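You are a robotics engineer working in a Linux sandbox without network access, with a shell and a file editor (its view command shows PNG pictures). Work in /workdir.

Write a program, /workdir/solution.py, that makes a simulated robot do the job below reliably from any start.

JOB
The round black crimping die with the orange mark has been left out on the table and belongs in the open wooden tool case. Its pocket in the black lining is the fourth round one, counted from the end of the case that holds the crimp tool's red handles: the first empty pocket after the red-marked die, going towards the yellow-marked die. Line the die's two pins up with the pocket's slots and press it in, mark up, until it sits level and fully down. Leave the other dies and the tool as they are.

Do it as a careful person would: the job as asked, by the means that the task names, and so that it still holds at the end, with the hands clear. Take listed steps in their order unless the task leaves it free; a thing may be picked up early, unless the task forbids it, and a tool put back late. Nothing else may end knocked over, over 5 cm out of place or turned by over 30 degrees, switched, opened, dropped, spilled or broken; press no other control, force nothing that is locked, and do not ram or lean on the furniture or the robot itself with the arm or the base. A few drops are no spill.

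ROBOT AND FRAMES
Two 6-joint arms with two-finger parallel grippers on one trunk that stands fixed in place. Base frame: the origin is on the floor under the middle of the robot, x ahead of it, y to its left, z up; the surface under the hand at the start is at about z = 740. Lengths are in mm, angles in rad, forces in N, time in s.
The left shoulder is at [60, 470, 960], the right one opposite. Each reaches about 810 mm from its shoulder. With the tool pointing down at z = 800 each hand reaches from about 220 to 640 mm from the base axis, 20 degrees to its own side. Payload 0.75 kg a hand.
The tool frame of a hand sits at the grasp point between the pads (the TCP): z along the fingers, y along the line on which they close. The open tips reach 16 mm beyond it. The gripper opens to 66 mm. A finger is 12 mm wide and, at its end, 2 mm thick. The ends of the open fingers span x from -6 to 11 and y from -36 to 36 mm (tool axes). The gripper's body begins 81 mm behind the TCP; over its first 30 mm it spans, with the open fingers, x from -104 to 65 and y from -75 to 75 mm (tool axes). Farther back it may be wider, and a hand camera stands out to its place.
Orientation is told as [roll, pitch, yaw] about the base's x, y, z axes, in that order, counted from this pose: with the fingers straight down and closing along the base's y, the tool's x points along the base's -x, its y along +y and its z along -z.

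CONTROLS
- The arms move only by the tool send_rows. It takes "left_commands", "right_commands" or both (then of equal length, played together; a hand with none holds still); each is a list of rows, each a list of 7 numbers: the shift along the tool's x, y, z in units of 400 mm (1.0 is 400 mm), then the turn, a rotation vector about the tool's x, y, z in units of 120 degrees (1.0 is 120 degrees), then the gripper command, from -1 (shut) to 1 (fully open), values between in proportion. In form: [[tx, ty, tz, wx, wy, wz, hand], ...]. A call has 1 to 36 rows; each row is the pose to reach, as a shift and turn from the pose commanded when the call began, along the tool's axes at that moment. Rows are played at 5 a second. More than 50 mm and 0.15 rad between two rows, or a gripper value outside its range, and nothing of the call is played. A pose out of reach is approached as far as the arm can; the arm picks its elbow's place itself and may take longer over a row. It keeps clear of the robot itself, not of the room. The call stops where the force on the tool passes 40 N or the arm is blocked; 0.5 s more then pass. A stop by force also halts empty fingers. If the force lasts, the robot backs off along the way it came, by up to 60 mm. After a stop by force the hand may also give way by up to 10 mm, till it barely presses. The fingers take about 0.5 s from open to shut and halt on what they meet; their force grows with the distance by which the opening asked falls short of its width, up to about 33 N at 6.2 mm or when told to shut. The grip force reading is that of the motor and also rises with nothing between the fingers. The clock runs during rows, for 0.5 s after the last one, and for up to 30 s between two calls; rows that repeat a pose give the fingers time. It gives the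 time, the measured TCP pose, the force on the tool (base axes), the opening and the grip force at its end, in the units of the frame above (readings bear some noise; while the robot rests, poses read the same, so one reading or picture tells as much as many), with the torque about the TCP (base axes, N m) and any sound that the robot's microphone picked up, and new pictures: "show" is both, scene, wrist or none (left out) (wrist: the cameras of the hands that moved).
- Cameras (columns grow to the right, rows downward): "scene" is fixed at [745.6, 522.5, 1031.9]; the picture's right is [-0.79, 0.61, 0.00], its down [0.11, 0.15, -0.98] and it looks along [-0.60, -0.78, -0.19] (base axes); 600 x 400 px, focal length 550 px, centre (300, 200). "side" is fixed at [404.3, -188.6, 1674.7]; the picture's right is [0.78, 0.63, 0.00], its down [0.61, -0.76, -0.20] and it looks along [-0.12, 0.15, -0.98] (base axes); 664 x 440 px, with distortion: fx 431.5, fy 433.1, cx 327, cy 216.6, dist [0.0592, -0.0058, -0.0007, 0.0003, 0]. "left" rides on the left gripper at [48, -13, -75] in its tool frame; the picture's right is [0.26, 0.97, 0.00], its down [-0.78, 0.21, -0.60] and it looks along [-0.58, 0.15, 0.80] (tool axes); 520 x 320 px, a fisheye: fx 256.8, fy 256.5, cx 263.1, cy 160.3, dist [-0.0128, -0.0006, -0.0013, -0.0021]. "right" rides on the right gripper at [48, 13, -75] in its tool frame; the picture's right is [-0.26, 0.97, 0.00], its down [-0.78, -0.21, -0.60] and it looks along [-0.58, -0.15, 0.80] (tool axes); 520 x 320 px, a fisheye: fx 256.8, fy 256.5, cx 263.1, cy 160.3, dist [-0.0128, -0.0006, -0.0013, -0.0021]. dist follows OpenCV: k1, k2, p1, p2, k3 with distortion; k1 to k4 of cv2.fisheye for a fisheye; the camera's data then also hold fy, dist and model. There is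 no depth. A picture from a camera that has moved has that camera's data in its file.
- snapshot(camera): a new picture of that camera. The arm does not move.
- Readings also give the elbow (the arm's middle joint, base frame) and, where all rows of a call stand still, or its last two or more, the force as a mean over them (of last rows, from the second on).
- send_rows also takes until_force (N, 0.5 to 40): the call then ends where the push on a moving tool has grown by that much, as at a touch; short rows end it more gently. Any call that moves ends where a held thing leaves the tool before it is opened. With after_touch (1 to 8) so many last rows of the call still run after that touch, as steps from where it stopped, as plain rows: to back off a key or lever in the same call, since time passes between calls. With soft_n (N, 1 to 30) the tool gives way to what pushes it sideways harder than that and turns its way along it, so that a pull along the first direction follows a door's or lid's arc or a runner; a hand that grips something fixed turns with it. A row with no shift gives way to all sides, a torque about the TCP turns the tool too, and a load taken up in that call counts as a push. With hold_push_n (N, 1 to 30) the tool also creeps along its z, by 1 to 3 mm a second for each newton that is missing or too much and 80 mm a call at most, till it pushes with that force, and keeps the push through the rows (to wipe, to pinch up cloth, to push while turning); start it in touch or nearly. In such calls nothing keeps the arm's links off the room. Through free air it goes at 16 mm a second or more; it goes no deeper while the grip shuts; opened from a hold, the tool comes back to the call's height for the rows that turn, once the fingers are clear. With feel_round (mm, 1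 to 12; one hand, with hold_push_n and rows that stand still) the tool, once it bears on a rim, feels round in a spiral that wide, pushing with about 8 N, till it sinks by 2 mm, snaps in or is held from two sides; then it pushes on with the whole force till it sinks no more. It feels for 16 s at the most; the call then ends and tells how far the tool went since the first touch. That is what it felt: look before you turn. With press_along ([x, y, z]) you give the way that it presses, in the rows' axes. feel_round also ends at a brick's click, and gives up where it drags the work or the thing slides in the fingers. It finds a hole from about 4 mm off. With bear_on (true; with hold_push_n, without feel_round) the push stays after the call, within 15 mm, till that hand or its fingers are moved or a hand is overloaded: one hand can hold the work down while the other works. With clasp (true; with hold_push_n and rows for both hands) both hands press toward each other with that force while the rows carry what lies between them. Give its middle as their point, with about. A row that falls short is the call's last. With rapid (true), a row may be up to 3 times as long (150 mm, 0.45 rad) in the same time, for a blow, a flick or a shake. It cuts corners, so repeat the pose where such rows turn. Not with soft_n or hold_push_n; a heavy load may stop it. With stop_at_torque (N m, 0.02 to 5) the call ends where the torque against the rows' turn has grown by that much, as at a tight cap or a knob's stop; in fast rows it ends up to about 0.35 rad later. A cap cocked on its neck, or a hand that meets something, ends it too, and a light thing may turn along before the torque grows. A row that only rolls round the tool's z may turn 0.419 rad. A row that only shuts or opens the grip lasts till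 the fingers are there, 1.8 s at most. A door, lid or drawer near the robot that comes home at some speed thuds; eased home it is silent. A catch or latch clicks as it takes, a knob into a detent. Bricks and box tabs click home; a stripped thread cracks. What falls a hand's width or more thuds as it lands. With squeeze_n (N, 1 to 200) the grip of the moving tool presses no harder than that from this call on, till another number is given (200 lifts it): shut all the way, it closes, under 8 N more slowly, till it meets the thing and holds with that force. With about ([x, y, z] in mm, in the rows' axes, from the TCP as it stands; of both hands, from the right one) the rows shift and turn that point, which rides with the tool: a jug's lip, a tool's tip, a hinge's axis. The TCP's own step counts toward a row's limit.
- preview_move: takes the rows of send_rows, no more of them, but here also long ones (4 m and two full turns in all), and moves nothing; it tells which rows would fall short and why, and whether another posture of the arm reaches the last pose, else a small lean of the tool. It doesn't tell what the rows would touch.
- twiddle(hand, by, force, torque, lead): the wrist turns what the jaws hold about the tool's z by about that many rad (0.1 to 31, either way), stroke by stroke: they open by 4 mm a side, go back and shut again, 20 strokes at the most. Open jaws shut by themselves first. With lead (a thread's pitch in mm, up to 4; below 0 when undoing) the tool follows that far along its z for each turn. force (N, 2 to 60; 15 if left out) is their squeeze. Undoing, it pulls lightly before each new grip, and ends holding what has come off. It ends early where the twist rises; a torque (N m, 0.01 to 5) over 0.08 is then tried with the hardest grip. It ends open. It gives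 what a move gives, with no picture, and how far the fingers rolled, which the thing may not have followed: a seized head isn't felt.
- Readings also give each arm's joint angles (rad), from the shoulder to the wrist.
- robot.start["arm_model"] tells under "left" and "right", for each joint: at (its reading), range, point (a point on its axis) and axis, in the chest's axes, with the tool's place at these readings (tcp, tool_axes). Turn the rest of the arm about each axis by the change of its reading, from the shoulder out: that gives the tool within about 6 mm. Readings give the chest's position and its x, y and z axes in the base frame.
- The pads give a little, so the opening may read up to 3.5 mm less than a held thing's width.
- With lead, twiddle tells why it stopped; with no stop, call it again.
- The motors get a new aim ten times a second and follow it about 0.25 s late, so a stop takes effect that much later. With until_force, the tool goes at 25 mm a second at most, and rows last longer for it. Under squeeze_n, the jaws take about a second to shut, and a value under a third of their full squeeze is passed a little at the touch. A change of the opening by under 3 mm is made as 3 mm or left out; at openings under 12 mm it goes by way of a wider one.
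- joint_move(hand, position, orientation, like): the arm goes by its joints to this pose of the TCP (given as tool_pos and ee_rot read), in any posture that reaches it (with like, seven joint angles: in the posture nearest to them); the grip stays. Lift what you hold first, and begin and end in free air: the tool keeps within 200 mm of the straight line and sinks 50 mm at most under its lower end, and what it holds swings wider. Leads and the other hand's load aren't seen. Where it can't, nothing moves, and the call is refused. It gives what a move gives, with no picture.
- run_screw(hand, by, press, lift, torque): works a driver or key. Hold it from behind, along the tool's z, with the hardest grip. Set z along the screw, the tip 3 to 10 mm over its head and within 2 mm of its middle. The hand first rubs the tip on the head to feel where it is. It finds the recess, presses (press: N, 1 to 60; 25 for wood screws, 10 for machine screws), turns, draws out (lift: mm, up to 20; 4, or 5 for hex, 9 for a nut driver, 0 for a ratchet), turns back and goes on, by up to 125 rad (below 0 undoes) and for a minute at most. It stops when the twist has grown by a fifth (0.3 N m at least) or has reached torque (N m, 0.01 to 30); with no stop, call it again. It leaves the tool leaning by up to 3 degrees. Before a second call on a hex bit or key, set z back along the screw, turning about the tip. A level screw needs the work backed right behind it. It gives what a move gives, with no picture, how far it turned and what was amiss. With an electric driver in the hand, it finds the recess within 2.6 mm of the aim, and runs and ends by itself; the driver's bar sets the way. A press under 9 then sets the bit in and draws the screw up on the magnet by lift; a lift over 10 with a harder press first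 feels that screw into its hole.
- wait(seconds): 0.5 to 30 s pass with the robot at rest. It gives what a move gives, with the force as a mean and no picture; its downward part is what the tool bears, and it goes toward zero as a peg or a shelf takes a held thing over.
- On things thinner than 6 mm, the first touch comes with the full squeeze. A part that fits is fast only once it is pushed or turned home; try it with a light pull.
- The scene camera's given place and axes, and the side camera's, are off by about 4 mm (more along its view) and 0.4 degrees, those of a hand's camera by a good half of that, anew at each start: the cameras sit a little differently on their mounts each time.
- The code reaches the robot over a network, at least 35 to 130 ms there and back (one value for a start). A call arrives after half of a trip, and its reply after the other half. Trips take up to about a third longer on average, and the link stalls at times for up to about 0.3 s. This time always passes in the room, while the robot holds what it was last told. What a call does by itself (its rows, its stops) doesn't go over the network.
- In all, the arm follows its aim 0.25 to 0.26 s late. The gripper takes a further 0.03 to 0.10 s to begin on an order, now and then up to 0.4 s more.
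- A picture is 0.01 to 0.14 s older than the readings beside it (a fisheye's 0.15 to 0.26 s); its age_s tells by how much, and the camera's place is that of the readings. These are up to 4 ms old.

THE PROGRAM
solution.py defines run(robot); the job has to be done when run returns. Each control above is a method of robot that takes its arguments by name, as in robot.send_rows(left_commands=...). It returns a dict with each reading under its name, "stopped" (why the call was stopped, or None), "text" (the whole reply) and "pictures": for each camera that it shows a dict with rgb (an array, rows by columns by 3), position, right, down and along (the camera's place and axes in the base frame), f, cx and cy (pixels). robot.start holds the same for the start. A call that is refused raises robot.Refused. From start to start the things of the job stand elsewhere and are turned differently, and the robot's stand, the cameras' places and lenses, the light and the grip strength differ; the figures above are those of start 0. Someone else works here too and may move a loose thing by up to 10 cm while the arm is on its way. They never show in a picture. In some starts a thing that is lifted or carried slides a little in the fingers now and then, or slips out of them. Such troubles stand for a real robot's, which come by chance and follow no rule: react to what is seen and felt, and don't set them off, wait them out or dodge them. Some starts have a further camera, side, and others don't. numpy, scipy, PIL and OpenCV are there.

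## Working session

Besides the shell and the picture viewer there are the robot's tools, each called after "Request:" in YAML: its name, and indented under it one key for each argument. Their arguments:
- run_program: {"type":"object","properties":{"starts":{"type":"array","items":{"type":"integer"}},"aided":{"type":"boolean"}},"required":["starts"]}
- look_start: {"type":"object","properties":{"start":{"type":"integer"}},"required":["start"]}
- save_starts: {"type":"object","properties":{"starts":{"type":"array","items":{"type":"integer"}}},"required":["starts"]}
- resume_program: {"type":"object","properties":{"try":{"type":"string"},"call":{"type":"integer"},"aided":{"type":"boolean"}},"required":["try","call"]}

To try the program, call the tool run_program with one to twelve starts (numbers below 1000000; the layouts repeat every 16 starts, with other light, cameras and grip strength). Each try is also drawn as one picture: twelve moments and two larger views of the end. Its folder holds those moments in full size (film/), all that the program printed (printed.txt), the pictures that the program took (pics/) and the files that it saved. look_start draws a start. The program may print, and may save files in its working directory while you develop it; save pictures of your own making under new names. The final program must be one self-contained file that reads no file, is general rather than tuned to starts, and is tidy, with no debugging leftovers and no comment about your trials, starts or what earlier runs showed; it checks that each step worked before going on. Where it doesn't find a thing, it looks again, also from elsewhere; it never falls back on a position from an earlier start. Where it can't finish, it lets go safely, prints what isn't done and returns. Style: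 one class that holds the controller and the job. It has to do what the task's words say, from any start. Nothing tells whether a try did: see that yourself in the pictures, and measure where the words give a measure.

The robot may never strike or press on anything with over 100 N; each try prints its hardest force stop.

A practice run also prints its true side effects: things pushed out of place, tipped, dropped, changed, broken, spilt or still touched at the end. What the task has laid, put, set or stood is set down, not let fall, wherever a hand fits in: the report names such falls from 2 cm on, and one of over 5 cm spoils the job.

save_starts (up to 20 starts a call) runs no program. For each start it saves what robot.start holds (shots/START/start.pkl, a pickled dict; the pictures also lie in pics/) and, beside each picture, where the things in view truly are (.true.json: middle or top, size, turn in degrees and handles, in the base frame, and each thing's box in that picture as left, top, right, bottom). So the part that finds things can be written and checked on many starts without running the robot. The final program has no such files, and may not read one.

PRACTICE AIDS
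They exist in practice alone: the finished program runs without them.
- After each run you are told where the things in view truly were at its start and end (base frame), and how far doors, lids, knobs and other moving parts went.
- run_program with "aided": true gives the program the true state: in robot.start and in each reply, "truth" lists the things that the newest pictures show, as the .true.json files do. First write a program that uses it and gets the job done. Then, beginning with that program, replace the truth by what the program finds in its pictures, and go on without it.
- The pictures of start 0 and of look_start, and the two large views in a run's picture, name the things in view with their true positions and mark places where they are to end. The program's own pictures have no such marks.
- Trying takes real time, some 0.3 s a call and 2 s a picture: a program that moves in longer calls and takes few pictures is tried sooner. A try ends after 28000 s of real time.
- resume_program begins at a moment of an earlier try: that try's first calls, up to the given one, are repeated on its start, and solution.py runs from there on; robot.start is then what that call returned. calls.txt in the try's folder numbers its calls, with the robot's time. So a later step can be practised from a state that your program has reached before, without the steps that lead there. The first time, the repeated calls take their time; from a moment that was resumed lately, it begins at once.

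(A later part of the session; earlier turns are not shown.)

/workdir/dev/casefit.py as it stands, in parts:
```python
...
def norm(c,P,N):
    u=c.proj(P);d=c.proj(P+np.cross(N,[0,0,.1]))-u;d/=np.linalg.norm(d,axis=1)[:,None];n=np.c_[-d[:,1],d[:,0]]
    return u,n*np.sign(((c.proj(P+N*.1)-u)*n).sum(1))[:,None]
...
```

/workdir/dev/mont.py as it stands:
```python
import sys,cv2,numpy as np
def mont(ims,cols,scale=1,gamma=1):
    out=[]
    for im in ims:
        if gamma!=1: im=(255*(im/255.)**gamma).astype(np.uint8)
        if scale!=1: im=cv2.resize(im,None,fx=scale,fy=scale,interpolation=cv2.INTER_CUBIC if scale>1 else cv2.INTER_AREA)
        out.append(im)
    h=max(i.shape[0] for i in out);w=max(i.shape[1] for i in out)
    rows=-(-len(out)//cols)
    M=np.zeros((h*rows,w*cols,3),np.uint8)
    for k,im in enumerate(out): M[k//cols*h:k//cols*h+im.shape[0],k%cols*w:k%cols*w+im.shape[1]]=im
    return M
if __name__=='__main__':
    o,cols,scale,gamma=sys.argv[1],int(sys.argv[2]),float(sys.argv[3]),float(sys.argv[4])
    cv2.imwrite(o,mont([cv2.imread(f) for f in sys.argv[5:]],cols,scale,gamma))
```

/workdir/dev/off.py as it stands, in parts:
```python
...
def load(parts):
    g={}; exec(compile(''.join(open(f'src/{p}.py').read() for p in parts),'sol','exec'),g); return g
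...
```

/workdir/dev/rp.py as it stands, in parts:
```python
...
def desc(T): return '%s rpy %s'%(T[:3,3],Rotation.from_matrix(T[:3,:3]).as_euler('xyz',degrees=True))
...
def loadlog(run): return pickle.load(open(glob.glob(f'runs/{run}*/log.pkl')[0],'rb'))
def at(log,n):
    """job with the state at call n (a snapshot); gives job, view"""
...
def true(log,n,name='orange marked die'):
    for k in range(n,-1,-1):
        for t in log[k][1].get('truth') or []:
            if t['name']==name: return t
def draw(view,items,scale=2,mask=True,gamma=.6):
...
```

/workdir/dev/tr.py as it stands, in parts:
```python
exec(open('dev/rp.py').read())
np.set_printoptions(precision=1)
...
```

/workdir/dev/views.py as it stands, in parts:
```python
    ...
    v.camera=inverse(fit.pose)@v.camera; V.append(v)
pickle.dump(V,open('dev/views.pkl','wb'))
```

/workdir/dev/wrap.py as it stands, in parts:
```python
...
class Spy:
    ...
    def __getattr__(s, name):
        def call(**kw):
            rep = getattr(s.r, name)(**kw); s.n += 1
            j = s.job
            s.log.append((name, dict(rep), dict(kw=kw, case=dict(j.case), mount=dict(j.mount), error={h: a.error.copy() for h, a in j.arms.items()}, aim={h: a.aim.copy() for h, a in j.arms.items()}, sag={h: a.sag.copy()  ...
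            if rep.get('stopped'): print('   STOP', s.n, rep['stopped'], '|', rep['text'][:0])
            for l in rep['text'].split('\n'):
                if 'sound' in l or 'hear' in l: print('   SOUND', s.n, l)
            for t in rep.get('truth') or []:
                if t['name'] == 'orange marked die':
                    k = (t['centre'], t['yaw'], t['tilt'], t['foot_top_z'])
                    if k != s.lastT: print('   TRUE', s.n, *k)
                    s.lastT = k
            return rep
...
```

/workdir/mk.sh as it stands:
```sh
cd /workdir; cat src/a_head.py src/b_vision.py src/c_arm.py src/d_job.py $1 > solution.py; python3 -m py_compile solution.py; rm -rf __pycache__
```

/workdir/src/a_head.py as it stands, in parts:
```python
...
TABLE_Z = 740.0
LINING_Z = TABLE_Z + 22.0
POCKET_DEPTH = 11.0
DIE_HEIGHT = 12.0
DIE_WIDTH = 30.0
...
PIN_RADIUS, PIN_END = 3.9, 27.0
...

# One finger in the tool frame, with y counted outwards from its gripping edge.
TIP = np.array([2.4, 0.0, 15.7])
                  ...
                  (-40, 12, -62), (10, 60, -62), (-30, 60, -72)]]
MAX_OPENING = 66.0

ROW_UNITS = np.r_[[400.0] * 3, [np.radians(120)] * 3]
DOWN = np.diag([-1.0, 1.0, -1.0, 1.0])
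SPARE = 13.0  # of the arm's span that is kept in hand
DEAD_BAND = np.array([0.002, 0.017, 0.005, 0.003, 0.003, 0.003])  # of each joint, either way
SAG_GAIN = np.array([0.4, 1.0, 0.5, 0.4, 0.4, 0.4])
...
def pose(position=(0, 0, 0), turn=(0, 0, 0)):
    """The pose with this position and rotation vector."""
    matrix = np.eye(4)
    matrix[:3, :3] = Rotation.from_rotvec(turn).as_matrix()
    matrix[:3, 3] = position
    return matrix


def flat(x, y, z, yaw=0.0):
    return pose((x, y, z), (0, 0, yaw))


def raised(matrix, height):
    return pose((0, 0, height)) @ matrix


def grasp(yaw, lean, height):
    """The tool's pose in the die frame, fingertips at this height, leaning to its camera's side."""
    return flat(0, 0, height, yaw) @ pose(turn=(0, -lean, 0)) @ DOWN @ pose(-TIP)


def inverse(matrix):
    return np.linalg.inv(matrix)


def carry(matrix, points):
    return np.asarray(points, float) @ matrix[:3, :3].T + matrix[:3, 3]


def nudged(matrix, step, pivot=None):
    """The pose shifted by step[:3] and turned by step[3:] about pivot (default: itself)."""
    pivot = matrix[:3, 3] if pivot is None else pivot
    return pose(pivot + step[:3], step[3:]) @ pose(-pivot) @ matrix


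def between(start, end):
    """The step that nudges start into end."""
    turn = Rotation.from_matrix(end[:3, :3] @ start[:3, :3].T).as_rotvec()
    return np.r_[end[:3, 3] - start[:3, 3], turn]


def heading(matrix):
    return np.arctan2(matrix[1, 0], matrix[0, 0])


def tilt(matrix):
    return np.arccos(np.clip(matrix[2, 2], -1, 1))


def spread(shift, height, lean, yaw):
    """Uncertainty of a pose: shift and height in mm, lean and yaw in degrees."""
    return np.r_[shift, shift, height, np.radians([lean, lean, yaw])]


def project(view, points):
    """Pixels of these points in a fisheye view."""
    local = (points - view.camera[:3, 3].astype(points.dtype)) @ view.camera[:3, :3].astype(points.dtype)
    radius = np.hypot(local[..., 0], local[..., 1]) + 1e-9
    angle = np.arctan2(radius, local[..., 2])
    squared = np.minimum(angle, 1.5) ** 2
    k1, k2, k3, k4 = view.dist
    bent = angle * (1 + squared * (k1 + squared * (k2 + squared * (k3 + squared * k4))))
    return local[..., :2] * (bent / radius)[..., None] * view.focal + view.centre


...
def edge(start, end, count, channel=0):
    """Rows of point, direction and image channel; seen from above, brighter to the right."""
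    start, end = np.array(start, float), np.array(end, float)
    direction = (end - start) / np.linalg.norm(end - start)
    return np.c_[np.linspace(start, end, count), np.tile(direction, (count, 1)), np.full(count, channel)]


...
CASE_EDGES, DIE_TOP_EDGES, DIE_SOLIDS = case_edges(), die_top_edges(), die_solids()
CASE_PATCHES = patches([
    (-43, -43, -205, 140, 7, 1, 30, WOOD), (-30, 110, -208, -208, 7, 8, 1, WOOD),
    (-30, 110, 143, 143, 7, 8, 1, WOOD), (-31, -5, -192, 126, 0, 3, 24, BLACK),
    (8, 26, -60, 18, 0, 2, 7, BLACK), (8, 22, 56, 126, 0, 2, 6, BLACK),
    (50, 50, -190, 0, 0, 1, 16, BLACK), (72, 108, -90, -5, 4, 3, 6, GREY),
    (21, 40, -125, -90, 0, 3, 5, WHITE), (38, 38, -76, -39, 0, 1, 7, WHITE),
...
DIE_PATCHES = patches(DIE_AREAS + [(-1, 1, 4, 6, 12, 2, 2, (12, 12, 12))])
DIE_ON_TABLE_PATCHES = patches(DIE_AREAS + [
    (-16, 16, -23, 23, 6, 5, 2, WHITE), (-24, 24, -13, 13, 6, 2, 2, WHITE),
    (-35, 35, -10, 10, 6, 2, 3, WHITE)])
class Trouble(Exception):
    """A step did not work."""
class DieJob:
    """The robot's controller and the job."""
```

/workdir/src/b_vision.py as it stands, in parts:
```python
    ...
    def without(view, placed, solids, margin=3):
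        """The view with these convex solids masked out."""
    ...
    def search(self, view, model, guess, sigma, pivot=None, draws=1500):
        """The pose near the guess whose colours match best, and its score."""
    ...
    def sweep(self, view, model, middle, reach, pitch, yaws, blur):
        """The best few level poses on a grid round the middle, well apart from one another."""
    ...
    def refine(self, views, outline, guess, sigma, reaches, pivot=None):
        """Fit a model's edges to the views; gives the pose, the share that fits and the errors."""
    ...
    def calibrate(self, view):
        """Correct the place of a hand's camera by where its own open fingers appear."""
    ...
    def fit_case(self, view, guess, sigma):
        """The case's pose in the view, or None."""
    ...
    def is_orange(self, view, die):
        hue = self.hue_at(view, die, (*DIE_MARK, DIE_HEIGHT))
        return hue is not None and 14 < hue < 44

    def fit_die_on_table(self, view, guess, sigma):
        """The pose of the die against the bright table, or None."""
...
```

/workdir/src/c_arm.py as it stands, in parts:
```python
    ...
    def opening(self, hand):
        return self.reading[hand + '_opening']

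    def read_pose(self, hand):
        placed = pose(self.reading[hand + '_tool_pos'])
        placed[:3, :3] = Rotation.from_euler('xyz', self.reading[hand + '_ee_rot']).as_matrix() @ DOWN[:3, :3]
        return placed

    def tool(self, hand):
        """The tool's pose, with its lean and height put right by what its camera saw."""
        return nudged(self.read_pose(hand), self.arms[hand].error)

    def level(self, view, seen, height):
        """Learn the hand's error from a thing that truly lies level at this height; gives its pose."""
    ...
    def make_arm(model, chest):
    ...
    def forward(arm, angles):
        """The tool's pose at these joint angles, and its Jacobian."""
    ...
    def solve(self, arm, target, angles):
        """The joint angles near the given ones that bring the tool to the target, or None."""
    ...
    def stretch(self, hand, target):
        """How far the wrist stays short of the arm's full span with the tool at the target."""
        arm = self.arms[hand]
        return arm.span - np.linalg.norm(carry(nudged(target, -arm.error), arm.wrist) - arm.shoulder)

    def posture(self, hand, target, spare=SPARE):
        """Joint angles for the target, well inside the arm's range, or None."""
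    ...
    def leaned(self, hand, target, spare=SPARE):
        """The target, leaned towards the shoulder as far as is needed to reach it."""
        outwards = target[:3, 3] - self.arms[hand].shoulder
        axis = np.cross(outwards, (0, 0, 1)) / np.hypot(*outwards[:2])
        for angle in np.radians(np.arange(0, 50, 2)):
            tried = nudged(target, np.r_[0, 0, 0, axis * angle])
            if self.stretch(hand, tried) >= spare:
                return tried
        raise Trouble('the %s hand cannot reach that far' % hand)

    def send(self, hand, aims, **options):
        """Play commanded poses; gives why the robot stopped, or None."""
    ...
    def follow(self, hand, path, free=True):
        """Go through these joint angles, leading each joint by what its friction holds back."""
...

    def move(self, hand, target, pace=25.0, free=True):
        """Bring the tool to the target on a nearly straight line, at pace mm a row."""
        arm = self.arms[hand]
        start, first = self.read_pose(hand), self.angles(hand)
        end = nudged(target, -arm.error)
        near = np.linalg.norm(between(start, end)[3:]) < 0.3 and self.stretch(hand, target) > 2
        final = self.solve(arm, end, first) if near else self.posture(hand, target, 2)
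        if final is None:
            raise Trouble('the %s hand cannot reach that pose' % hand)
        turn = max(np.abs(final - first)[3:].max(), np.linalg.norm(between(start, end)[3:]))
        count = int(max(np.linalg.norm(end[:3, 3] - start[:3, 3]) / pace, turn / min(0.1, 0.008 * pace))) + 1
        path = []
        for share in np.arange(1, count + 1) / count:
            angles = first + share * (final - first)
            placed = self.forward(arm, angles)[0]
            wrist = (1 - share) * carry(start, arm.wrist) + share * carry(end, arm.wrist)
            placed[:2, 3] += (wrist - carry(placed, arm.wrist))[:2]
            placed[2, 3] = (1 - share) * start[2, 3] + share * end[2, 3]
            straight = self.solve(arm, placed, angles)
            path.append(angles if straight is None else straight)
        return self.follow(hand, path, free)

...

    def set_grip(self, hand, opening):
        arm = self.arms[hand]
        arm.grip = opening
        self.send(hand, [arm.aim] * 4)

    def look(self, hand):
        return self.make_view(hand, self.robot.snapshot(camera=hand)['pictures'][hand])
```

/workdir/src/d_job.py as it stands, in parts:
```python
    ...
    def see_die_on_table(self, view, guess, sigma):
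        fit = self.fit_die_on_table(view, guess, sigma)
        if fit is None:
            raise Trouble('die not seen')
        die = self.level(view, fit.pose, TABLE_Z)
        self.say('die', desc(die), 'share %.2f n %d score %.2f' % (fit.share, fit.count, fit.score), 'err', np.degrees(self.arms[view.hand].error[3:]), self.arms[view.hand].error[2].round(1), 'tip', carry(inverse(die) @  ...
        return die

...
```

View /workdir/ov.png

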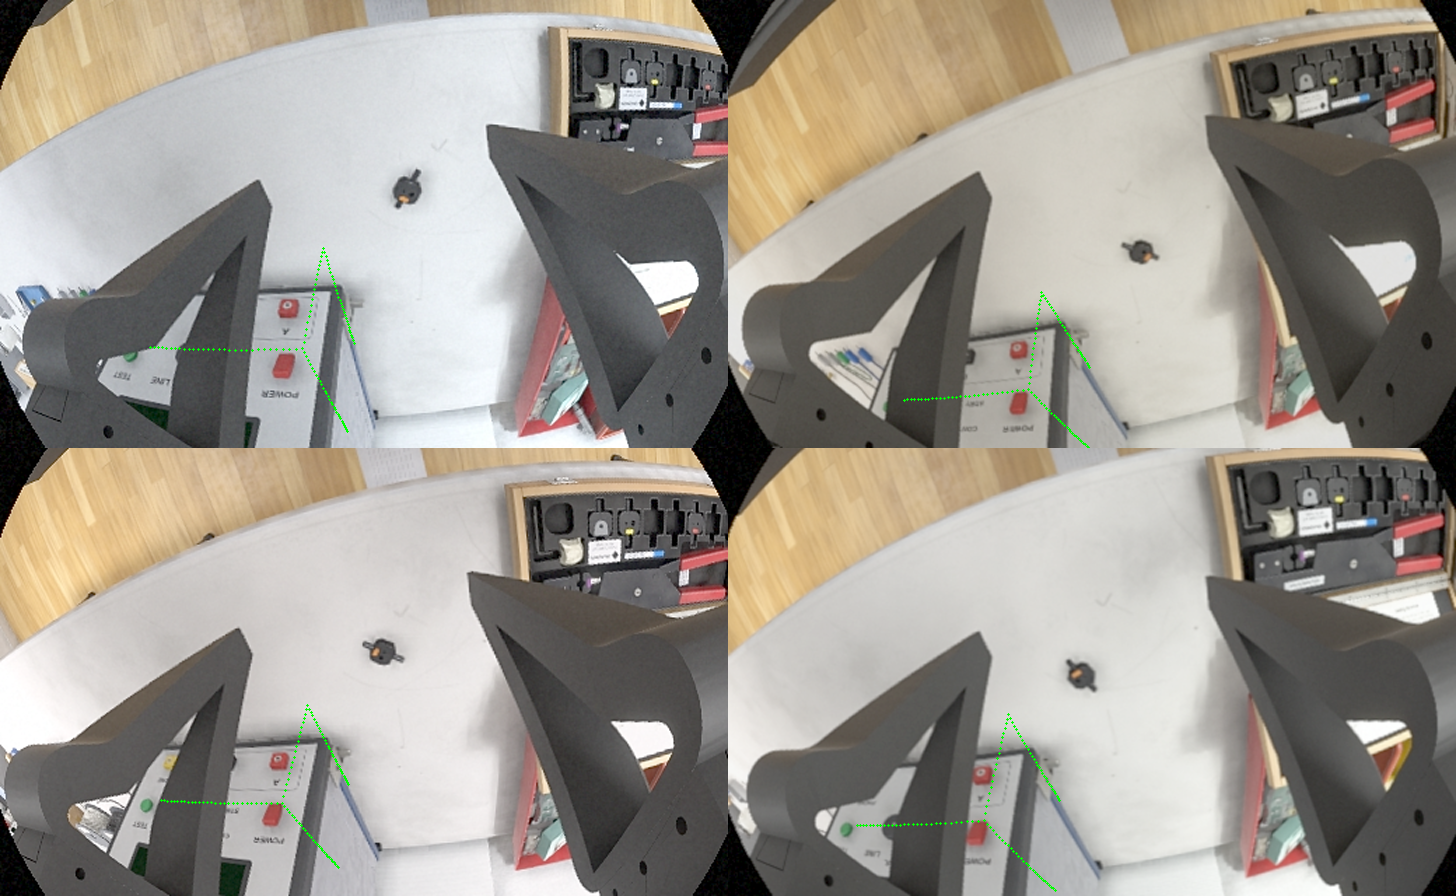

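```bash
cd /workdir && cat > /tmp/t.py <<'E'
exec(open('dev/rp.py').read())
from scipy.optimize import least_squares
V=pickle.load(open('dev/views.pkl','rb'))
V=[v for v in V[:-3] if v.hand=='right'][:4]
log=loadlog('005'); j,v=at(log,18)
die=j.see_die_on_table(v,flat(512.5,-202,740,np.radians(-39)),spread(3,3,2,3))
v.camera=inverse(flat(390,177,762))@flat(513,-208,740,np.radians(-35))@inverse(die)@v.camera
V.append(v)
U=[np.array(u)/1.4 for u in ((342,287),(1056-728,324),(331,736-448),(1046-728,742-448))]+[np.array((378,346))/1.3]
r=least_squares(lambda p:np.concatenate([project(v,p)-u for v,u in zip(V,U)]),[195,-505,100.]); print(r.x,r.fun)
for f in glob.glob('shots/0/pics/*.true.json'):
    for t in json.load(open(f))['things']:
        if 'test set' in t['name']: print(t)
x0,y0,z=r.x
box=np.vstack([edge((x0,y0,z),(x0+200,y0,z),30),edge((x0,y0,z),(x0,y0-200,z),30),edge((x0,y0,z),(x0,y0,-22),20),edge((x0,y0,-22),(x0+200,y0,-22),30)])
cv2.imwrite('ov.png',mont([draw(v,[(np.eye(4),box,(0,255,0))],1.4,False) for v in V[1:]],2))
E
python3 /tmp/t.py
```

```text
die [ 512.44 -202.14  740.  ] rpy [  0.     0.   -38.94] share 0.76 n 150 score 0.93 err [-3.77  1.05  0.04] -0.5 tip [2.06 0.46 6.47]
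[ 241.88 -486.81   -3.32] [ 0.62 -3.16  6.13 -3.46 -2.26 -0.58 -9.77  2.96  3.14  0.46]
{'name': 'test set power switch', 'centre': [631.0, -466.0, 889.0], 'moves': 'turns', 'axis': [0.05, 1.0, 0.0], 'pivot': [635.0, -467.0, 890.0], 'now': -14.0, 'shut_open': [-14.0, 14.0]}
{'name': 'test set power switch', 'centre': [631.0, -466.0, 889.0], 'moves': 'turns', 'axis': [0.05, 1.0, 0.0], 'pivot': [635.0, -467.0, 890.0], 'now': -14.0, 'shut_open': [-14.0, 14.0]}
{'name': 'test set power switch', 'centre': [631.0, -466.0, 889.0], 'moves': 'turns', 'axis': [0.05, 1.0, 0.0], 'pivot': [635.0, -467.0, 890.0], 'now': -14.0, 'shut_open': [-14.0, 14.0], 'box': [235, 217, 250, 237]}
{'name': 'test set power switch', 'centre': [631.0, -466.0, 889.0], 'moves': 'turns', 'axis': [0.05, 1.0, 0.0], 'pivot': [635.0, -467.0, 890.0], 'now': -14.0, 'shut_open': [-14.0, 14.0]}
```

View /workdir/ov.png

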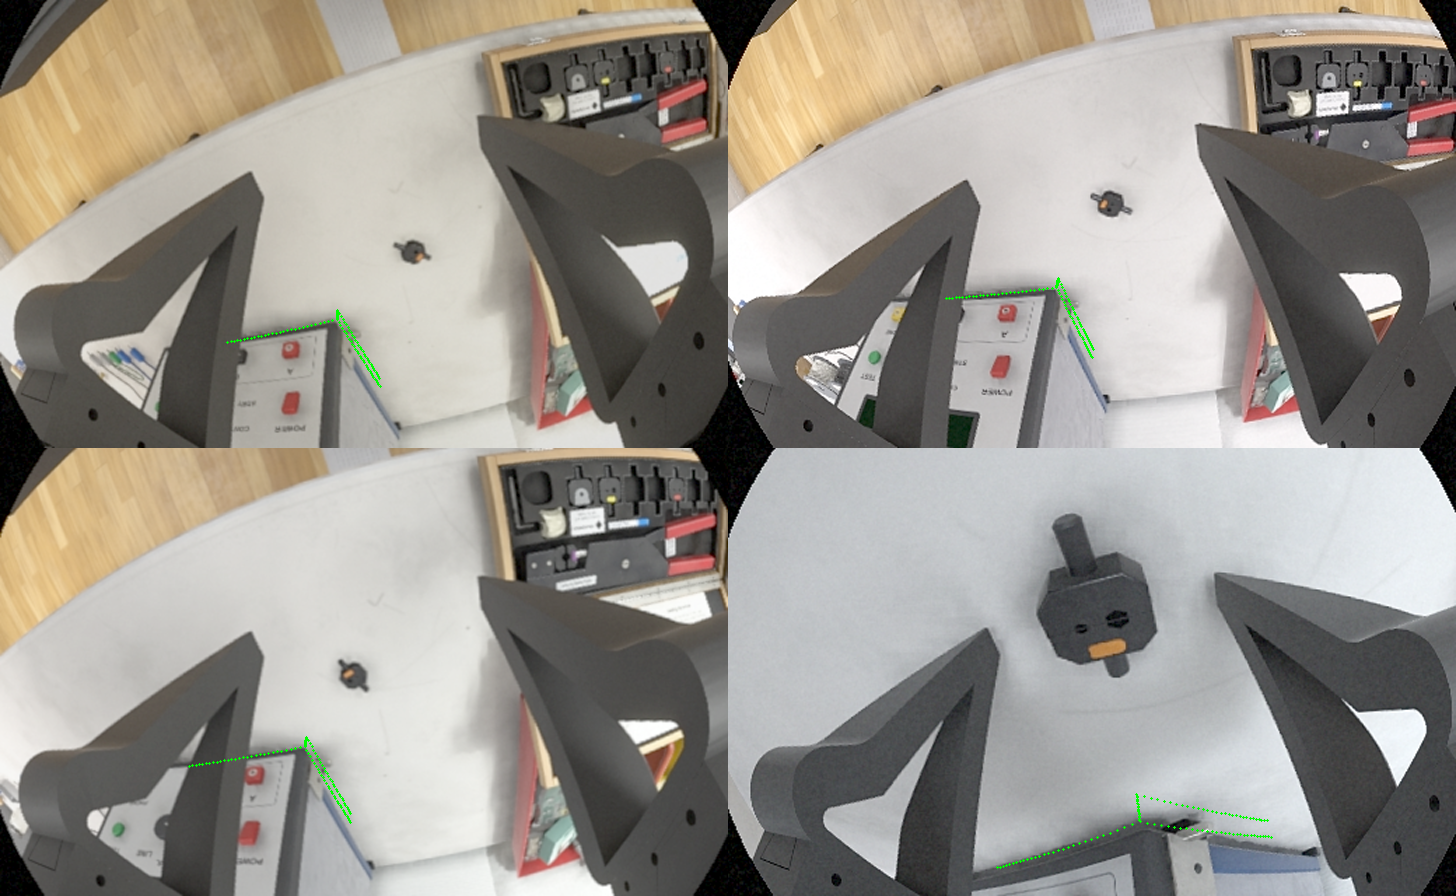

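```bash
cd /workdir && cp src/d_job.py dev/d_job_draft.py && python3 - <<'E'
s=open('src/a_head.py').read()
s=s.replace("""SPARE = 13.0  # of the arm's span that is kept in hand
""","""SPARE = 28.0  # of the arm's span kept in hand: near full stretch, friction reads as a large force
""")
s=s.replace("""MAX_OPENING = 66.0
""","""HAND_POINTS = np.array(
    list(product(np.linspace(-104, 65, 6), np.linspace(-75, 75, 5), (-81, -111)))
    + list(product((-45, 45), (-45, 45), (-160, -210))) + list(product((-30, 26), (-62, 62), (-50,))))
MAX_OPENING = 66.0
""")
s=s.replace("""# One finger in""","""# The flat strip of lining between the pockets and the crimp tool.
STRIP_X, STRIP_YS = 29.0, (-110.0, -97.0, -75.0, -55.0)

# One finger in""")
s=s.replace('''def project(view''','''def grip_width(grip):
    """The die's width between the fingers: across its flats or over the ends of its pins."""
    return DIE_WIDTH if abs(grip[1, 1]) > 0.7 else 2 * PIN_END


def is_clear(tool):
    """Whether the hand's body, at this pose in the case frame, keeps off table, case, lid and test set."""
    x, y, z = carry(tool, HAND_POINTS).T
    ground = np.full(len(x), TABLE_Z - LINING_Z)
    ground = np.where((x > -65) & (y > -230), 8 + np.maximum(x - 105, 0), ground)
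    ground = np.where((x > 210) & (y < -460), 220, ground)
    return bool(np.all(z > ground + 14))


def project(view''')
open('src/a_head.py','w').write(s)

s=open('src/c_arm.py').read()
a=s.index("    def move(self"); b=s.index("    def set_grip(")
s=s[:a]+'''    def line(self, hand, angles, target, pace):
        """Joint angles that take the tool straight to the target at pace mm a row, or None."""
        arm = self.arms[hand]
        start = self.forward(arm, angles)[0]
        step = between(start, nudged(target, -arm.error))
        count = int(max(np.linalg.norm(step[:3]) / pace, np.linalg.norm(step[3:]) / min(0.1, 0.008 * pace))) + 1
        path = []
        for share in np.arange(1, count + 1) / count:
            angles = self.solve(arm, nudged(start, share * step), angles)
            if angles is None:
                return None
            path.append(angles)
        return path

    def move(self, hand, target, pace=25.0, free=True):
        """Bring the tool to the target on a straight line; gives whether it ran without a stop."""
        path = self.line(hand, self.angles(hand), target, pace)
        if path is None:
            raise Trouble('the %s hand cannot reach that pose' % hand)
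        stopped = self.follow(hand, path, free)
        self.check_hold(hand)
        if stopped and self.stretch(hand, self.tool(hand)) > 2 * SPARE:
            raise Trouble('the %s hand was stopped' % hand)
        return not stopped

    def settle(self, hand, target, pace=25.0, within=3.0, tries=3):
        """Move, and correct until the tool reads within so many mm of the target."""
        for _ in range(tries):
            self.move(hand, target, pace)
            miss = np.linalg.norm(between(self.tool(hand), target)[:3])
            if miss < within:
                return
        if miss > within + 12:
            raise Trouble('the %s hand did not get to its place' % hand)

    def travel(self, hand, target, height, pace=25.0):
        """Rise to the height, cross over and come down to the target."""
        here = self.tool(hand)
        if here[2, 3] < height - 8:
            self.settle(hand, self.leaned(hand, raised(here, height - here[2, 3]), 15), pace / 2, 10.0)
        if target[2, 3] < height - 8:
            self.settle(hand, self.leaned(hand, raised(target, height - target[2, 3])), pace, 10.0)
        self.settle(hand, target, pace, 6.0)

    def park(self, hand):
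        self.travel(hand, flat(330, 380 if hand == 'left' else -330, 1020) @ DOWN, LINING_Z + 100)

'''+s[b:]
s=s.replace("""        if self.stretch(hand, tried) >= spare:
                return tried""","""        if self.stretch(hand, tried) >= spare:
                return tried""")
s=s.replace("""        arm.grip = opening
        self.send(hand, [arm.aim] * 4)
""","""        if arm.grip != opening:
            arm.grip = opening
            self.send(hand, [arm.aim] * 4)

    def check_hold(self, hand):
        if hand in self.held and not -5 < self.opening(hand) - grip_width(inverse(self.held[hand])) < 1.5:
            raise Trouble('the %s hand has lost its hold on the die' % hand)
""")
open('src/c_arm.py','w').write(s)

s=open('src/b_vision.py').read()
s+='''
    def fit_die_top(self, views, guess, sigma):
        """The pose of the die by its mark and the two holes in its top, or None."""
        rough, score = self.search(views[0], DIE_PATCHES, guess, sigma, draws=800)
        fit = self.refine(views, lambda *_: DIE_TOP_EDGES, rough, sigma, (4, 3, 2, 1.5))
        self.say('  top', 'share %.2f n %d score %.2f' % (fit.share, fit.count, score), desc(fit.pose), fit.error[:3].round(2).tolist(), np.degrees(fit.error[3:]))
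        good = score > 0.6 and fit.share > 0.6 and fit.count > 15 and self.is_orange(views[0], fit.pose)
        return fit if good else None
'''
open('src/b_vision.py','w').write(s)
E
cat > src/d_job.py <<'E'
    # ---- finding

    def see_case(self, hand, sigma=spread(5, 5, 2, 2)):
        """Look, fix the case's pose as this hand sees it, and give the view in the case frame."""
        view = masked = self.look(hand)
        if hand in self.held:
            masked = self.without(view, view.tool @ self.held[hand], DIE_SOLIDS)
        elif self.last_seen is not None:
            masked = self.without(view, self.case[hand] @ self.last_seen, DIE_SOLIDS)
        fit = self.fit_case(masked, self.case[hand], sigma) or self.fit_case(masked, self.case[hand], 2.5 * sigma)
        if fit is None:
            self.case_known = False
            raise Trouble('the case is not where it was')
        self.case[hand] = self.level(view, fit.pose, LINING_Z)
        view.tool = inverse(self.case[hand]) @ view.tool
        view.camera = view.tool @ self.mount[hand]
        self.say('case', hand, desc(self.case[hand]), 'share %.2f n %d score %.2f' % (fit.share, fit.count, fit.score), 'err', np.degrees(self.arms[hand].error[3:5]), self.arms[hand].error[2].round(1), 'tip', carry(view.tool, TIP))
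        return view

    def hover(self, hand, x, y, height, yaw=0.0, lean=0.0):
        """Bring the open hand over this place of the case frame."""
        target = self.leaned(hand, self.case[hand] @ flat(x, y, 0) @ grasp(yaw, lean, height))
        self.travel(hand, target, LINING_Z + min(height + TIP[2], 80))
        self.set_grip(hand, MAX_OPENING)

    def find_case(self):
        """Find the case from above with the left hand, then look at it closely with each hand."""
        self.park('right')
        for place in (None, (340, 100), (380, 200), (400, 20)):
            if place:
                self.travel('left', flat(*place, TABLE_Z + 280) @ DOWN, TABLE_Z + 280)
            view = self.look('left')
            guesses = self.sweep(view, CASE_PATCHES, np.array([450, 100, LINING_Z]), 260, 13,
                                 np.radians(np.arange(-40, 41, 8)), 3)
            fit = guesses and self.fit_case(view, guesses[0], spread(10, 10, 3, 4))
            if fit and fit.share > 0.7:
                break
        else:
            raise Trouble('the case is not to be seen')
        self.case['left'] = self.level(view, fit.pose, LINING_Z)
        for y in (-40, -10, -70):
            # From here the fingers stand out against the white sheet in the lid.
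            if 'left' not in self.calibrated:
                self.hover('left', 0, y, 140, lean=0.5)
                self.calibrate(self.look('left'))
        self.say('mount', self.mount['left'][:3, 3], self.calibrated)
        self.hover('left', 0, -40, 70)
        self.see_case('left', spread(8, 8, 3, 3))
        self.park('left')
        self.case['right'] = self.case['left']
        for y in (-330, -370, -300):
            if 'right' not in self.calibrated:
                self.hover('right', 40, y, 70)
                self.calibrate(self.look('right'))
        self.say('mount', self.mount['right'][:3, 3], self.calibrated)
        self.hover('right', STRIP_X - 10, STRIP_YS[0], 70, yaw=0.8)
        self.see_case('right', spread(14, 10, 3, 4))
        self.case_known = True

    def see_die_on_table(self, guess, sigma=spread(5, 5, 2, 4)):
        """The die's pose on the table as the right hand sees it."""
        view = self.look('right')
        fit = self.fit_die_on_table(view, guess, sigma)
        if fit is None:
            raise Trouble('the die is not where it was')
        die = self.level(view, fit.pose, TABLE_Z)
        self.say('die', desc(die), 'share %.2f n %d score %.2f' % (fit.share, fit.count, fit.score), 'err', np.degrees(self.arms['right'].error[3:5]), self.arms['right'].error[2].round(1), 'tip', carry(inverse(die) @ view.tool, TIP))
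        return die

    def find_die_on_table(self):
        """Look for the die over the table beside the case; gives its pose, or None."""
        for x, y in ((90, -360), (50, -290), (50, -440), (150, -310), (130, -400), (0, -360)):
            self.hover('right', x, y, 150)
            view = self.look('right')
            middle = np.r_[view.tool[:2, 3], TABLE_Z]
            for guess in self.sweep(view, DIE_ON_TABLE_PATCHES, middle, 210, 6, np.radians(np.arange(0, 360, 30)), 2):
                fit = self.fit_die_on_table(view, guess, spread(5, 8, 2, 15))
                if fit is not None:
                    self.say('found', desc(fit.pose), fit.score, fit.share)
                    return flat(*fit.pose[:2, 3], TABLE_Z, heading(fit.pose))
        return None

    def see_die_in_case(self, hand, guess):
        """The pose of the die that lies in the case, as this hand sees it."""
        guess = inverse(self.case[hand]) @ guess
        fit = self.fit_die_top([self.see_case(hand)], guess, spread(3, 0.05, 0.05, 4))
        if fit is None:
            raise Trouble('the die is not where it was')
        self.last_seen = fit.pose
        return self.case[hand] @ fit.pose

    def spot_die(self, view):
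        """The die's rough pose in a view of the case, or None."""
        middle = np.r_[view.tool[:2, 3], 0]
        for guess in self.sweep(view, DIE_PATCHES, middle, 90, 3, np.radians(np.arange(0, 360, 30)), 2):
            fit = self.fit_die_top([view], guess, spread(3, 4, 5, 15))
            if fit is not None:
                return fit.pose
        return None

    def find_die_in_case(self):
        """Look for the die in the case and measure its pose from two sides; None if it is not there."""
        for x, y in (self.last_seen[:2, 3], (10, -40), (10, -150), (10, 70), (70, -120), (70, 20)):
            self.hover('left', x, y, 60)
            die = self.spot_die(self.see_case('left', spread(8, 8, 3, 3)))
            if die is None:
                continue
            self.last_seen, views = die, []
            for shift in (-22, 38):
                self.hover('left', die[0, 3] - 5, die[1, 3] + shift, 40)
                views.append(self.see_case('left'))
            fit = self.fit_die_top(views, die, spread(3, 4, 6, 6))
            if fit is not None:
                self.last_seen = fit.pose
                return fit.pose
        return None

    # ---- planning

    def can_work(self, hand, target):
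        return is_clear(inverse(self.case[hand]) @ target) and self.posture(hand, target) is not None

    def left_grip(self, die):
        """The least leaning grip by the flats that reaches the die (case frame) and then the pocket."""
        side = 0.0 if -2.0 < heading(die) <= np.pi - 2.0 else np.pi
        height = max(5.5, 2 - die[2, 3])
        for lean in np.radians(np.arange(0, 31, 2)):
            grip = grasp(side, lean, height)
            if all(self.stretch('left', self.case['left'] @ place) > SPARE
                   for place in (die @ grip, grasp(0, lean, 0))):
                return grip, lean
        return None, None

    def plan_relay(self, die):
        """A grip for the right hand and the tool's pose (case frame) for setting the die down."""
        case, sides = self.case['right'], np.radians([0, 90, 180, 270])
        picks = [(side, lean) for side in sides for lean in np.radians(np.arange(0, 43, 3))
                 if -1.3 < heading(die @ flat(0, 0, 0, side)) < 2.0
                 and self.can_work('right', die @ grasp(side, lean, 4))]
        options = []
        for y, yaw, side in product(STRIP_YS, np.radians(np.arange(10, 101, 10)), sides):
            spot = flat(STRIP_X, y, 0, yaw - side)
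            left_lean = self.left_grip(spot)[1]
            if left_lean is None or abs(spot[1, 0]) < 0.6:
                continue
            turn = abs(heading(die @ flat(0, 0, 0, side)) - 0.35)
            options += [(lean + max(lean - 0.5, 0) + 1.3 * left_lean + 0.15 * turn + 0.001 * y, side, lean, spot)
                        for picked, lean in picks if picked == side
                        and self.stretch('right', case @ spot @ grasp(side, lean, 4)) > SPARE]
        # Failing that, the die is first set down nearer on the table, turned to suit.
        options += [(10 + lean - yaw, side, lean, flat(60, -330, TABLE_Z - LINING_Z, yaw - side))
                    for side, lean in picks for yaw in (1.4, 0.9, 0.4)]
        for _, side, lean, spot in sorted(options, key=lambda option: option[0]):
            grip = grasp(side, lean, 4)
            start, end = raised(die @ grip, 18), raised(case @ self.before_wall(spot) @ grip, 18)
            way = [nudged(start, share * between(start, end)) for share in np.linspace(0, 1, 7)]
            if all(self.can_work('right', place) for place in way + [case @ spot @ grip]):
                self.say('plan', np.degrees([side, lean, heading(die @ flat(0, 0, 0, side)), heading(spot @ flat(0, 0, 0, side))]), desc(spot))
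                return grip, spot
        raise Trouble('the right hand finds no way to take the die')

    @staticmethod
    def before_wall(spot):
        """The die's place on the table from which it is lifted over the case's wall to the spot."""
        return flat(spot[0, 3], min(spot[1, 3], -275), TABLE_Z - LINING_Z, heading(spot))

    # ---- handling

    def take(self, hand, die, grip, locate):
        """Close the fingers on the die, steering by locate, which gives its pose anew."""
        above = raised(die @ grip, 30) @ pose((0, 0, -30))
        self.travel(hand, self.leaned(hand, above, 15), max(above[2, 3], LINING_Z + 55))
        self.set_grip(hand, min(grip_width(grip) + 16, MAX_OPENING))
        die = locate(die)
        for height in (17, 0):
            for _ in range(5):
                self.settle(hand, raised(die @ grip, height), 6, 2.0, 2)
                die = locate(die)
                miss = carry(inverse(die @ grip) @ raised(self.tool(hand), -height), TIP) - TIP
                miss = np.abs(grip[:3, :3] @ miss)
                if max(miss[:2]) < 2.5 and miss[2] < (4.0 if height else 1.8):
                    break
            else:
                raise Trouble('the %s fingers do not get round the die' % hand)
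        self.set_grip(hand, 0)
        self.held[hand], self.taken_at = inverse(grip), self.tool(hand)
        self.say('opening', self.opening(hand))
        self.check_hold(hand)
        del self.held[hand]
        die = locate(die)
        self.held[hand] = inverse(self.tool(hand)) @ die
        self.say('held', desc(inverse(self.held[hand])))

    def bring(self, hand, die, pace, within=3.0):
        """Move the held die to this pose of the case frame."""
        self.settle(hand, self.leaned(hand, self.case[hand] @ die @ inverse(self.held[hand]), 18), pace, within)

    def see_held(self, hand, sigma=spread(4, 4, 2, 2)):
        """The held die's pose in the case frame, allowing for its sliding in the fingers."""
        view = self.see_case(hand, sigma)
        self.fit_die_top([view], view.tool @ self.held[hand], spread(1.5, 1.5, 3, 1))
        self.say('die in case', desc(view.tool @ self.held[hand]))
        return view.tool @ self.held[hand]

    def release(self, hand):
        self.set_grip(hand, min(grip_width(inverse(self.held.pop(hand))) + 9, MAX_OPENING))
        self.settle(hand, raised(self.tool(hand), 30), 6, 6.0)

    def relay(self, die, locate):
        """Bring the die to the lining with the right hand."""
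        grip, spot = self.plan_relay(die)
        self.take('right', die, grip, locate)
        self.last_seen = spot
        if die[2, 3] < TABLE_Z + 5:
            self.settle('right', raised(self.tool('right'), 18), 5, 4.0)
            self.bring('right', raised(self.before_wall(spot), 18), 15, 5.0)
        if spot[2, 3] < 0:
            self.move('right', self.case['right'] @ raised(spot, -4) @ inverse(self.held['right']), 3, free=False)
            self.last_seen = None
            return self.release('right')
        lift = LINING_Z + 22 - (self.tool('right') @ self.held['right'])[2, 3]
        self.settle('right', raised(self.tool('right'), lift), 8)
        self.bring('right', raised(spot, 22), 12, 5.0)
        self.see_held('right', spread(8, 6, 2, 3))
        for _ in range(4):
            self.bring('right', raised(spot, 8), 5, 2.0)
            if np.linalg.norm(between(self.see_held('right'), spot)[:2]) < 3:
                break
        for depth in (3, 6, 10):
            self.move('right', self.leaned('right', self.case['right'] @ raised(spot, -depth) @ inverse(self.held['right']), 18), 3, free=False)
            if self.see_held('right')[2, 3] < 2:
                return self.release('right')
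        raise Trouble('the die does not come down on the lining')

    def insert(self, die, grip):
        """Take the die with the left hand and lower it into the pocket as far as the fingers allow."""
        self.take('left', self.case['left'] @ die, grip, lambda guess: self.see_die_in_case('left', guess))
        goal = flat(0.2, 0, 0, 0 if grip[1, 1] > 0 else np.pi)
        self.settle('left', raised(self.tool('left'), 14 - min(die[2, 3], 0)), 4)
        if die[1, 3] < -20:
            self.bring('left', flat(STRIP_X, -8, 14, heading(die)), 10, 5.0)
        self.bring('left', raised(goal, 14), 8)
        self.see_held('left')
        self.last_seen = goal
        for _ in range(4):
            for _ in range(6):
                self.bring('left', raised(goal, 3), 3, 0.7)
                if np.linalg.norm(between(self.see_held('left'), goal)[:2]) < 0.7:
                    break
            self.move('left', self.case['left'] @ raised(goal, -8) @ inverse(self.held['left']), 2, free=False)
            if self.see_held('left')[2, 3] < -3:
                return self.release('left')
        raise Trouble('the die does not enter the pocket')

    def press(self, die):
        """Press on the middle of the die with the shut fingertips."""
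        top = flat(die[0, 3], die[1, 3], die[2, 3] + DIE_HEIGHT)
        self.hover('left', *top[:2, 3], 30)
        self.set_grip('left', 0)
        for height in (12, 4, 4):
            self.settle('left', self.leaned('left', self.case['left'] @ top @ grasp(0, 0, height)), 4, 1.0)
            self.see_case('left')
        self.move('left', self.leaned('left', self.case['left'] @ top @ grasp(0, 0, -4)), 3, free=False)
        self.see_case('left')
        self.send('left', [self.arms['left'].aim] * 20, hold_push_n=20)
        self.say(self.reading['text'])
        self.see_case('left')
        self.reading = self.robot.send_rows(left_commands=[[0, 0, -k / 40, 0, 0, 0, -1] for k in range(1, 8)])
        self.arms['left'].aim = self.read_pose('left')
        self.pressed = True

    def let_go(self):
        """Put a held die back where it was taken, and lift the open hands clear."""
        for hand in ('left', 'right'):
            held = self.held.pop(hand, None)
            if held is not None and self.opening(hand) > DIE_WIDTH - 8:
                self.travel(hand, self.taken_at, max(self.tool(hand)[2, 3], self.taken_at[2, 3] + 12), 12)
            self.set_grip(hand, min(max(self.opening(hand), DIE_WIDTH) + 9, MAX_OPENING))
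            self.park(hand)
            self.set_grip(hand, MAX_OPENING)

    # ---- the job

    def __init__(self, robot):
        self.robot = robot
        self.reading = robot.start
        self.random = np.random.default_rng(0)
        self.calibrated = set()
        self.arms, self.mount, self.case, self.held = {}, {}, {}, {}
        self.case_known = self.pressed = False
        self.last_seen = None  # the die's pose in the case frame, once it has been brought there
        self.taken_at = None
        for hand in ('left', 'right'):
            self.arms[hand] = self.make_arm(robot.start['arm_model'][hand], robot.start['chest position'])
            picture = robot.start['pictures'][hand]
            camera = pose(picture['position'])
            camera[:3, :3] = Rotation.from_matrix(
                np.transpose([picture['right'], picture['down'], picture['along']])).as_matrix()
            self.mount[hand] = inverse(self.read_pose(hand)) @ camera

    def advance(self):
        """Do the step that the die's place calls for; gives whether the job is done."""
        if not self.case_known:
            self.find_case()
        if self.last_seen is None:
            die = self.find_die_on_table()
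            if die is None:
                self.last_seen = np.eye(4)
                raise Trouble('the die is not to be seen on the table')
            self.relay(die, self.see_die_on_table)
            return False
        self.park('right')
        die = self.find_die_in_case()
        if die is None:
            self.last_seen = None
            raise Trouble('the die is not to be seen in the case')
        self.say('DIE', desc(die))
        if np.hypot(*die[:2, 3]) < 3 and abs(die[1, 0]) < 0.15 and die[2, 3] < -2.5:
            if self.pressed and die[2, 3] < 1 - POCKET_DEPTH and tilt(die) < np.radians(3):
                return True
            self.press(die)
            return False
        grip = self.left_grip(die)[0]
        if grip is None:
            self.park('left')
            self.relay(self.case['right'] @ die, lambda guess: self.see_die_in_case('right', guess))
        else:
            self.insert(die, grip)
        return False

    def do(self):
        for _ in range(6):
            try:
                if self.advance():
                    self.park('left')
                    return print('The die sits level and fully down in its pocket.')
            except Trouble as trouble:
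                print('Starting the step again: %s.' % trouble)
                self.let_go()
        print('Not done: the die is not pressed home in its pocket.')


def run(robot):
    DieJob(robot).do()
E
python3 - <<'E'
s=open('/workdir/dev/wrap.py').read()
s=s.replace("dict(kw=kw, case","dict(kw=kw, more=dict(held=dict(j.held), last_seen=j.last_seen), case")
open('/workdir/dev/wrap.py','w').write(s)
E
bash mk.sh dev/wrap.py
cat > /tmp/t.py <<'E'
exec(open('dev/rp.py').read())
np.set_printoptions(precision=0)
for i in range(16):
    st=pickle.load(open(f'shots/{i}/start.pkl','rb'))
    T={}
    for f in glob.glob(f'shots/{i}/pics/*.true.json'):
        for t in json.load(open(f))['things']: T[t['name']]=t
    c=np.array(T['red marked die']['centre'])-[1,36,-5]; d=T['orange marked die']
    j=DieJob(SimpleNamespace(start=st)); j.case={h:flat(*c) for h in j.arms}
    t=time.time(); print(i,c,end=' ')
    try:
        g,spot=j.plan_relay(flat(*d['centre'][:2],740,np.radians(d['yaw']-90))); print('    L',np.degrees(j.left_grip(spot)[1] or 0).round(), round(time.time()-t,1))
    except Trouble as e: print(e)
E
python3 /tmp/t.py
```

```text
0 [390.  77. 762.] plan [180.   0.  37. 100.] [ 29. -97.   0.] rpy [  0.   0. -80.]
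    L 10.0 0.1
1 [390. 177. 762.] plan [90. 21. 55. 40.] [  29. -110.    0.] rpy [  0.   0. -50.]
    L 0.0 0.1
2 [440. 127. 762.] plan [ 0. 30. 45. 50.] [ 29. -55.   0.] rpy [ 0.  0. 50.]
    L 0.0 0.1
3 [440. 127. 762.] plan [180.  30.  51.  50.] [ 29. -55.   0.] rpy [   0.    0. -130.]
    L 0.0 0.1
4 [390. 127. 762.] plan [180.   9.  20.  50.] [  29. -110.    0.] rpy [   0.    0. -130.]
    L 0.0 0.1
5 [440. 177. 762.] plan [90. 30. -8. 40.] [  29. -110.    0.] rpy [  0.   0. -50.]
    L 0.0 0.1
6 [440.  77. 762.] plan [270.   9. -12.  40.] [ 29. -97.   0.] rpy [  0.   0. 130.]
    L 18.0 0.2
7 [440.  77. 762.] plan [  0.  15.  18. 100.] [ 29. -97.   0.] rpy [  0.   0. 100.]
    L 20.0 0.2
8 [440. 127. 762.] plan [90. 18. 45. 30.] [  29. -110.    0.] rpy [  0.   0. -60.]
    L 10.0 0.1
9 [440. 127. 762.] plan [ 90.  18. -14.  30.] [  29. -110.    0.] rpy [  0.   0. -60.]
    L 10.0 0.1
10 [490. 177. 762.] plan [90. 12.  6. 80.] [  60. -330.  -22.] rpy [  0.   0. -10.]
    L 0.0 0.2
11 [490.  77. 762.] plan [270.  27. -18.  50.] [ 29. -55.   0.] rpy [  0.   0. 140.]
    L 18.0 0.2
12 [440.  77. 762.] plan [270.   9. -31.  40.] [ 29. -97.   0.] rpy [  0.   0. 130.]
    L 18.0 0.2
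13 [390. 127. 762.] plan [180.   9.  14.  60.] [  29. -110.    0.] rpy [   0.    0. -120.]
    L 0.0 0.1
14 [490.  77. 762.] plan [90. 27. 29. 50.] [ 29. -55.   0.] rpy [  0.   0. -40.]
    L 18.0 0.2
15 [490. 127. 762.] plan [270.  27.  85.  40.] [  29. -110.    0.] rpy [  0.   0. 130.]
    L 20.0 0.2
```

```bash
cd /workdir && cat > /tmp/t.py <<'E'
exec(open('dev/rp.py').read())
np.set_printoptions(precision=0)
st=pickle.load(open(f'shots/10/start.pkl','rb'))
j=DieJob(SimpleNamespace(start=st)); case=flat(490,177,762); j.case={h:case for h in j.arms}
a=j.arms['right']; print(np.degrees(a.limits.T))
die=flat(569,-142,740,np.radians(-84))
for lean in (33,36,39,42):
  for side in (90,180):
    g=grasp(np.radians(side),np.radians(lean),4)
    q=j.solve(a,die@g,a.at+[.5,0,0,0,-.5,0])
    print(lean,side,is_clear(inverse(case)@die@g),j.posture('right',die@g) is not None,np.degrees(q))
  spot=flat(29,-110,0,np.radians(-40)); g=grasp(np.radians(90),np.radians(lean),4)
  for T in (spot,raised(j.before_wall(spot),18)):
    print('   ',is_clear(T@g),j.stretch('right',case@T@g).round(),np.degrees(j.solve(a,case@T@g,a.at+[.5,0,0,0,-.5,0])), j.left_grip(spot)[1])
E
python3 /tmp/t.py
```

```text
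[[-175. -104.    2. -175. -105. -175.]
 [ 175.   70.  178.  175.  126.  175.]]
33 90 True True [ 39.  50.  78. -37.  29.  62.]
33 180 True True [ 22.  61.  54.  37.  60. -91.]
    True 15.0 [49. 67. 37.  1. 43. -1.] 0.17453292519943295
    True 128.0 [ 36.  43.  87.  23.  19. -34.] 0.17453292519943295
36 90 True True [ 39.  49.  80. -46.  27.  71.]
36 180 True True [ 21.  61.  55.  41.  60. -95.]
    True 24.0 [49. 65. 44.  1. 36. -1.] 0.17453292519943295
    True 136.0 [ 36.  43.  90.  33.  15. -44.] 0.17453292519943295
39 90 True True [ 40.  49.  83. -56.  25.  81.]
39 180 True True [ 20.  61.  56.  45.  60. -98.]
    True 33.0 [49. 63. 49.  1. 29. -1.] 0.17453292519943295
    True 145.0 [ 36.  42.  92.  50.  12. -61.] 0.17453292519943295
42 90 True True [ 40.  49.  85. -67.  24.  92.]
42 180 True True [  20.   62.   57.   48.   60. -101.]
    True 41.0 [49. 61. 54.  1. 23. -2.] 0.17453292519943295
    True 153.0 [ 36.  42.  94.  77.  10. -87.] 0.17453292519943295
```

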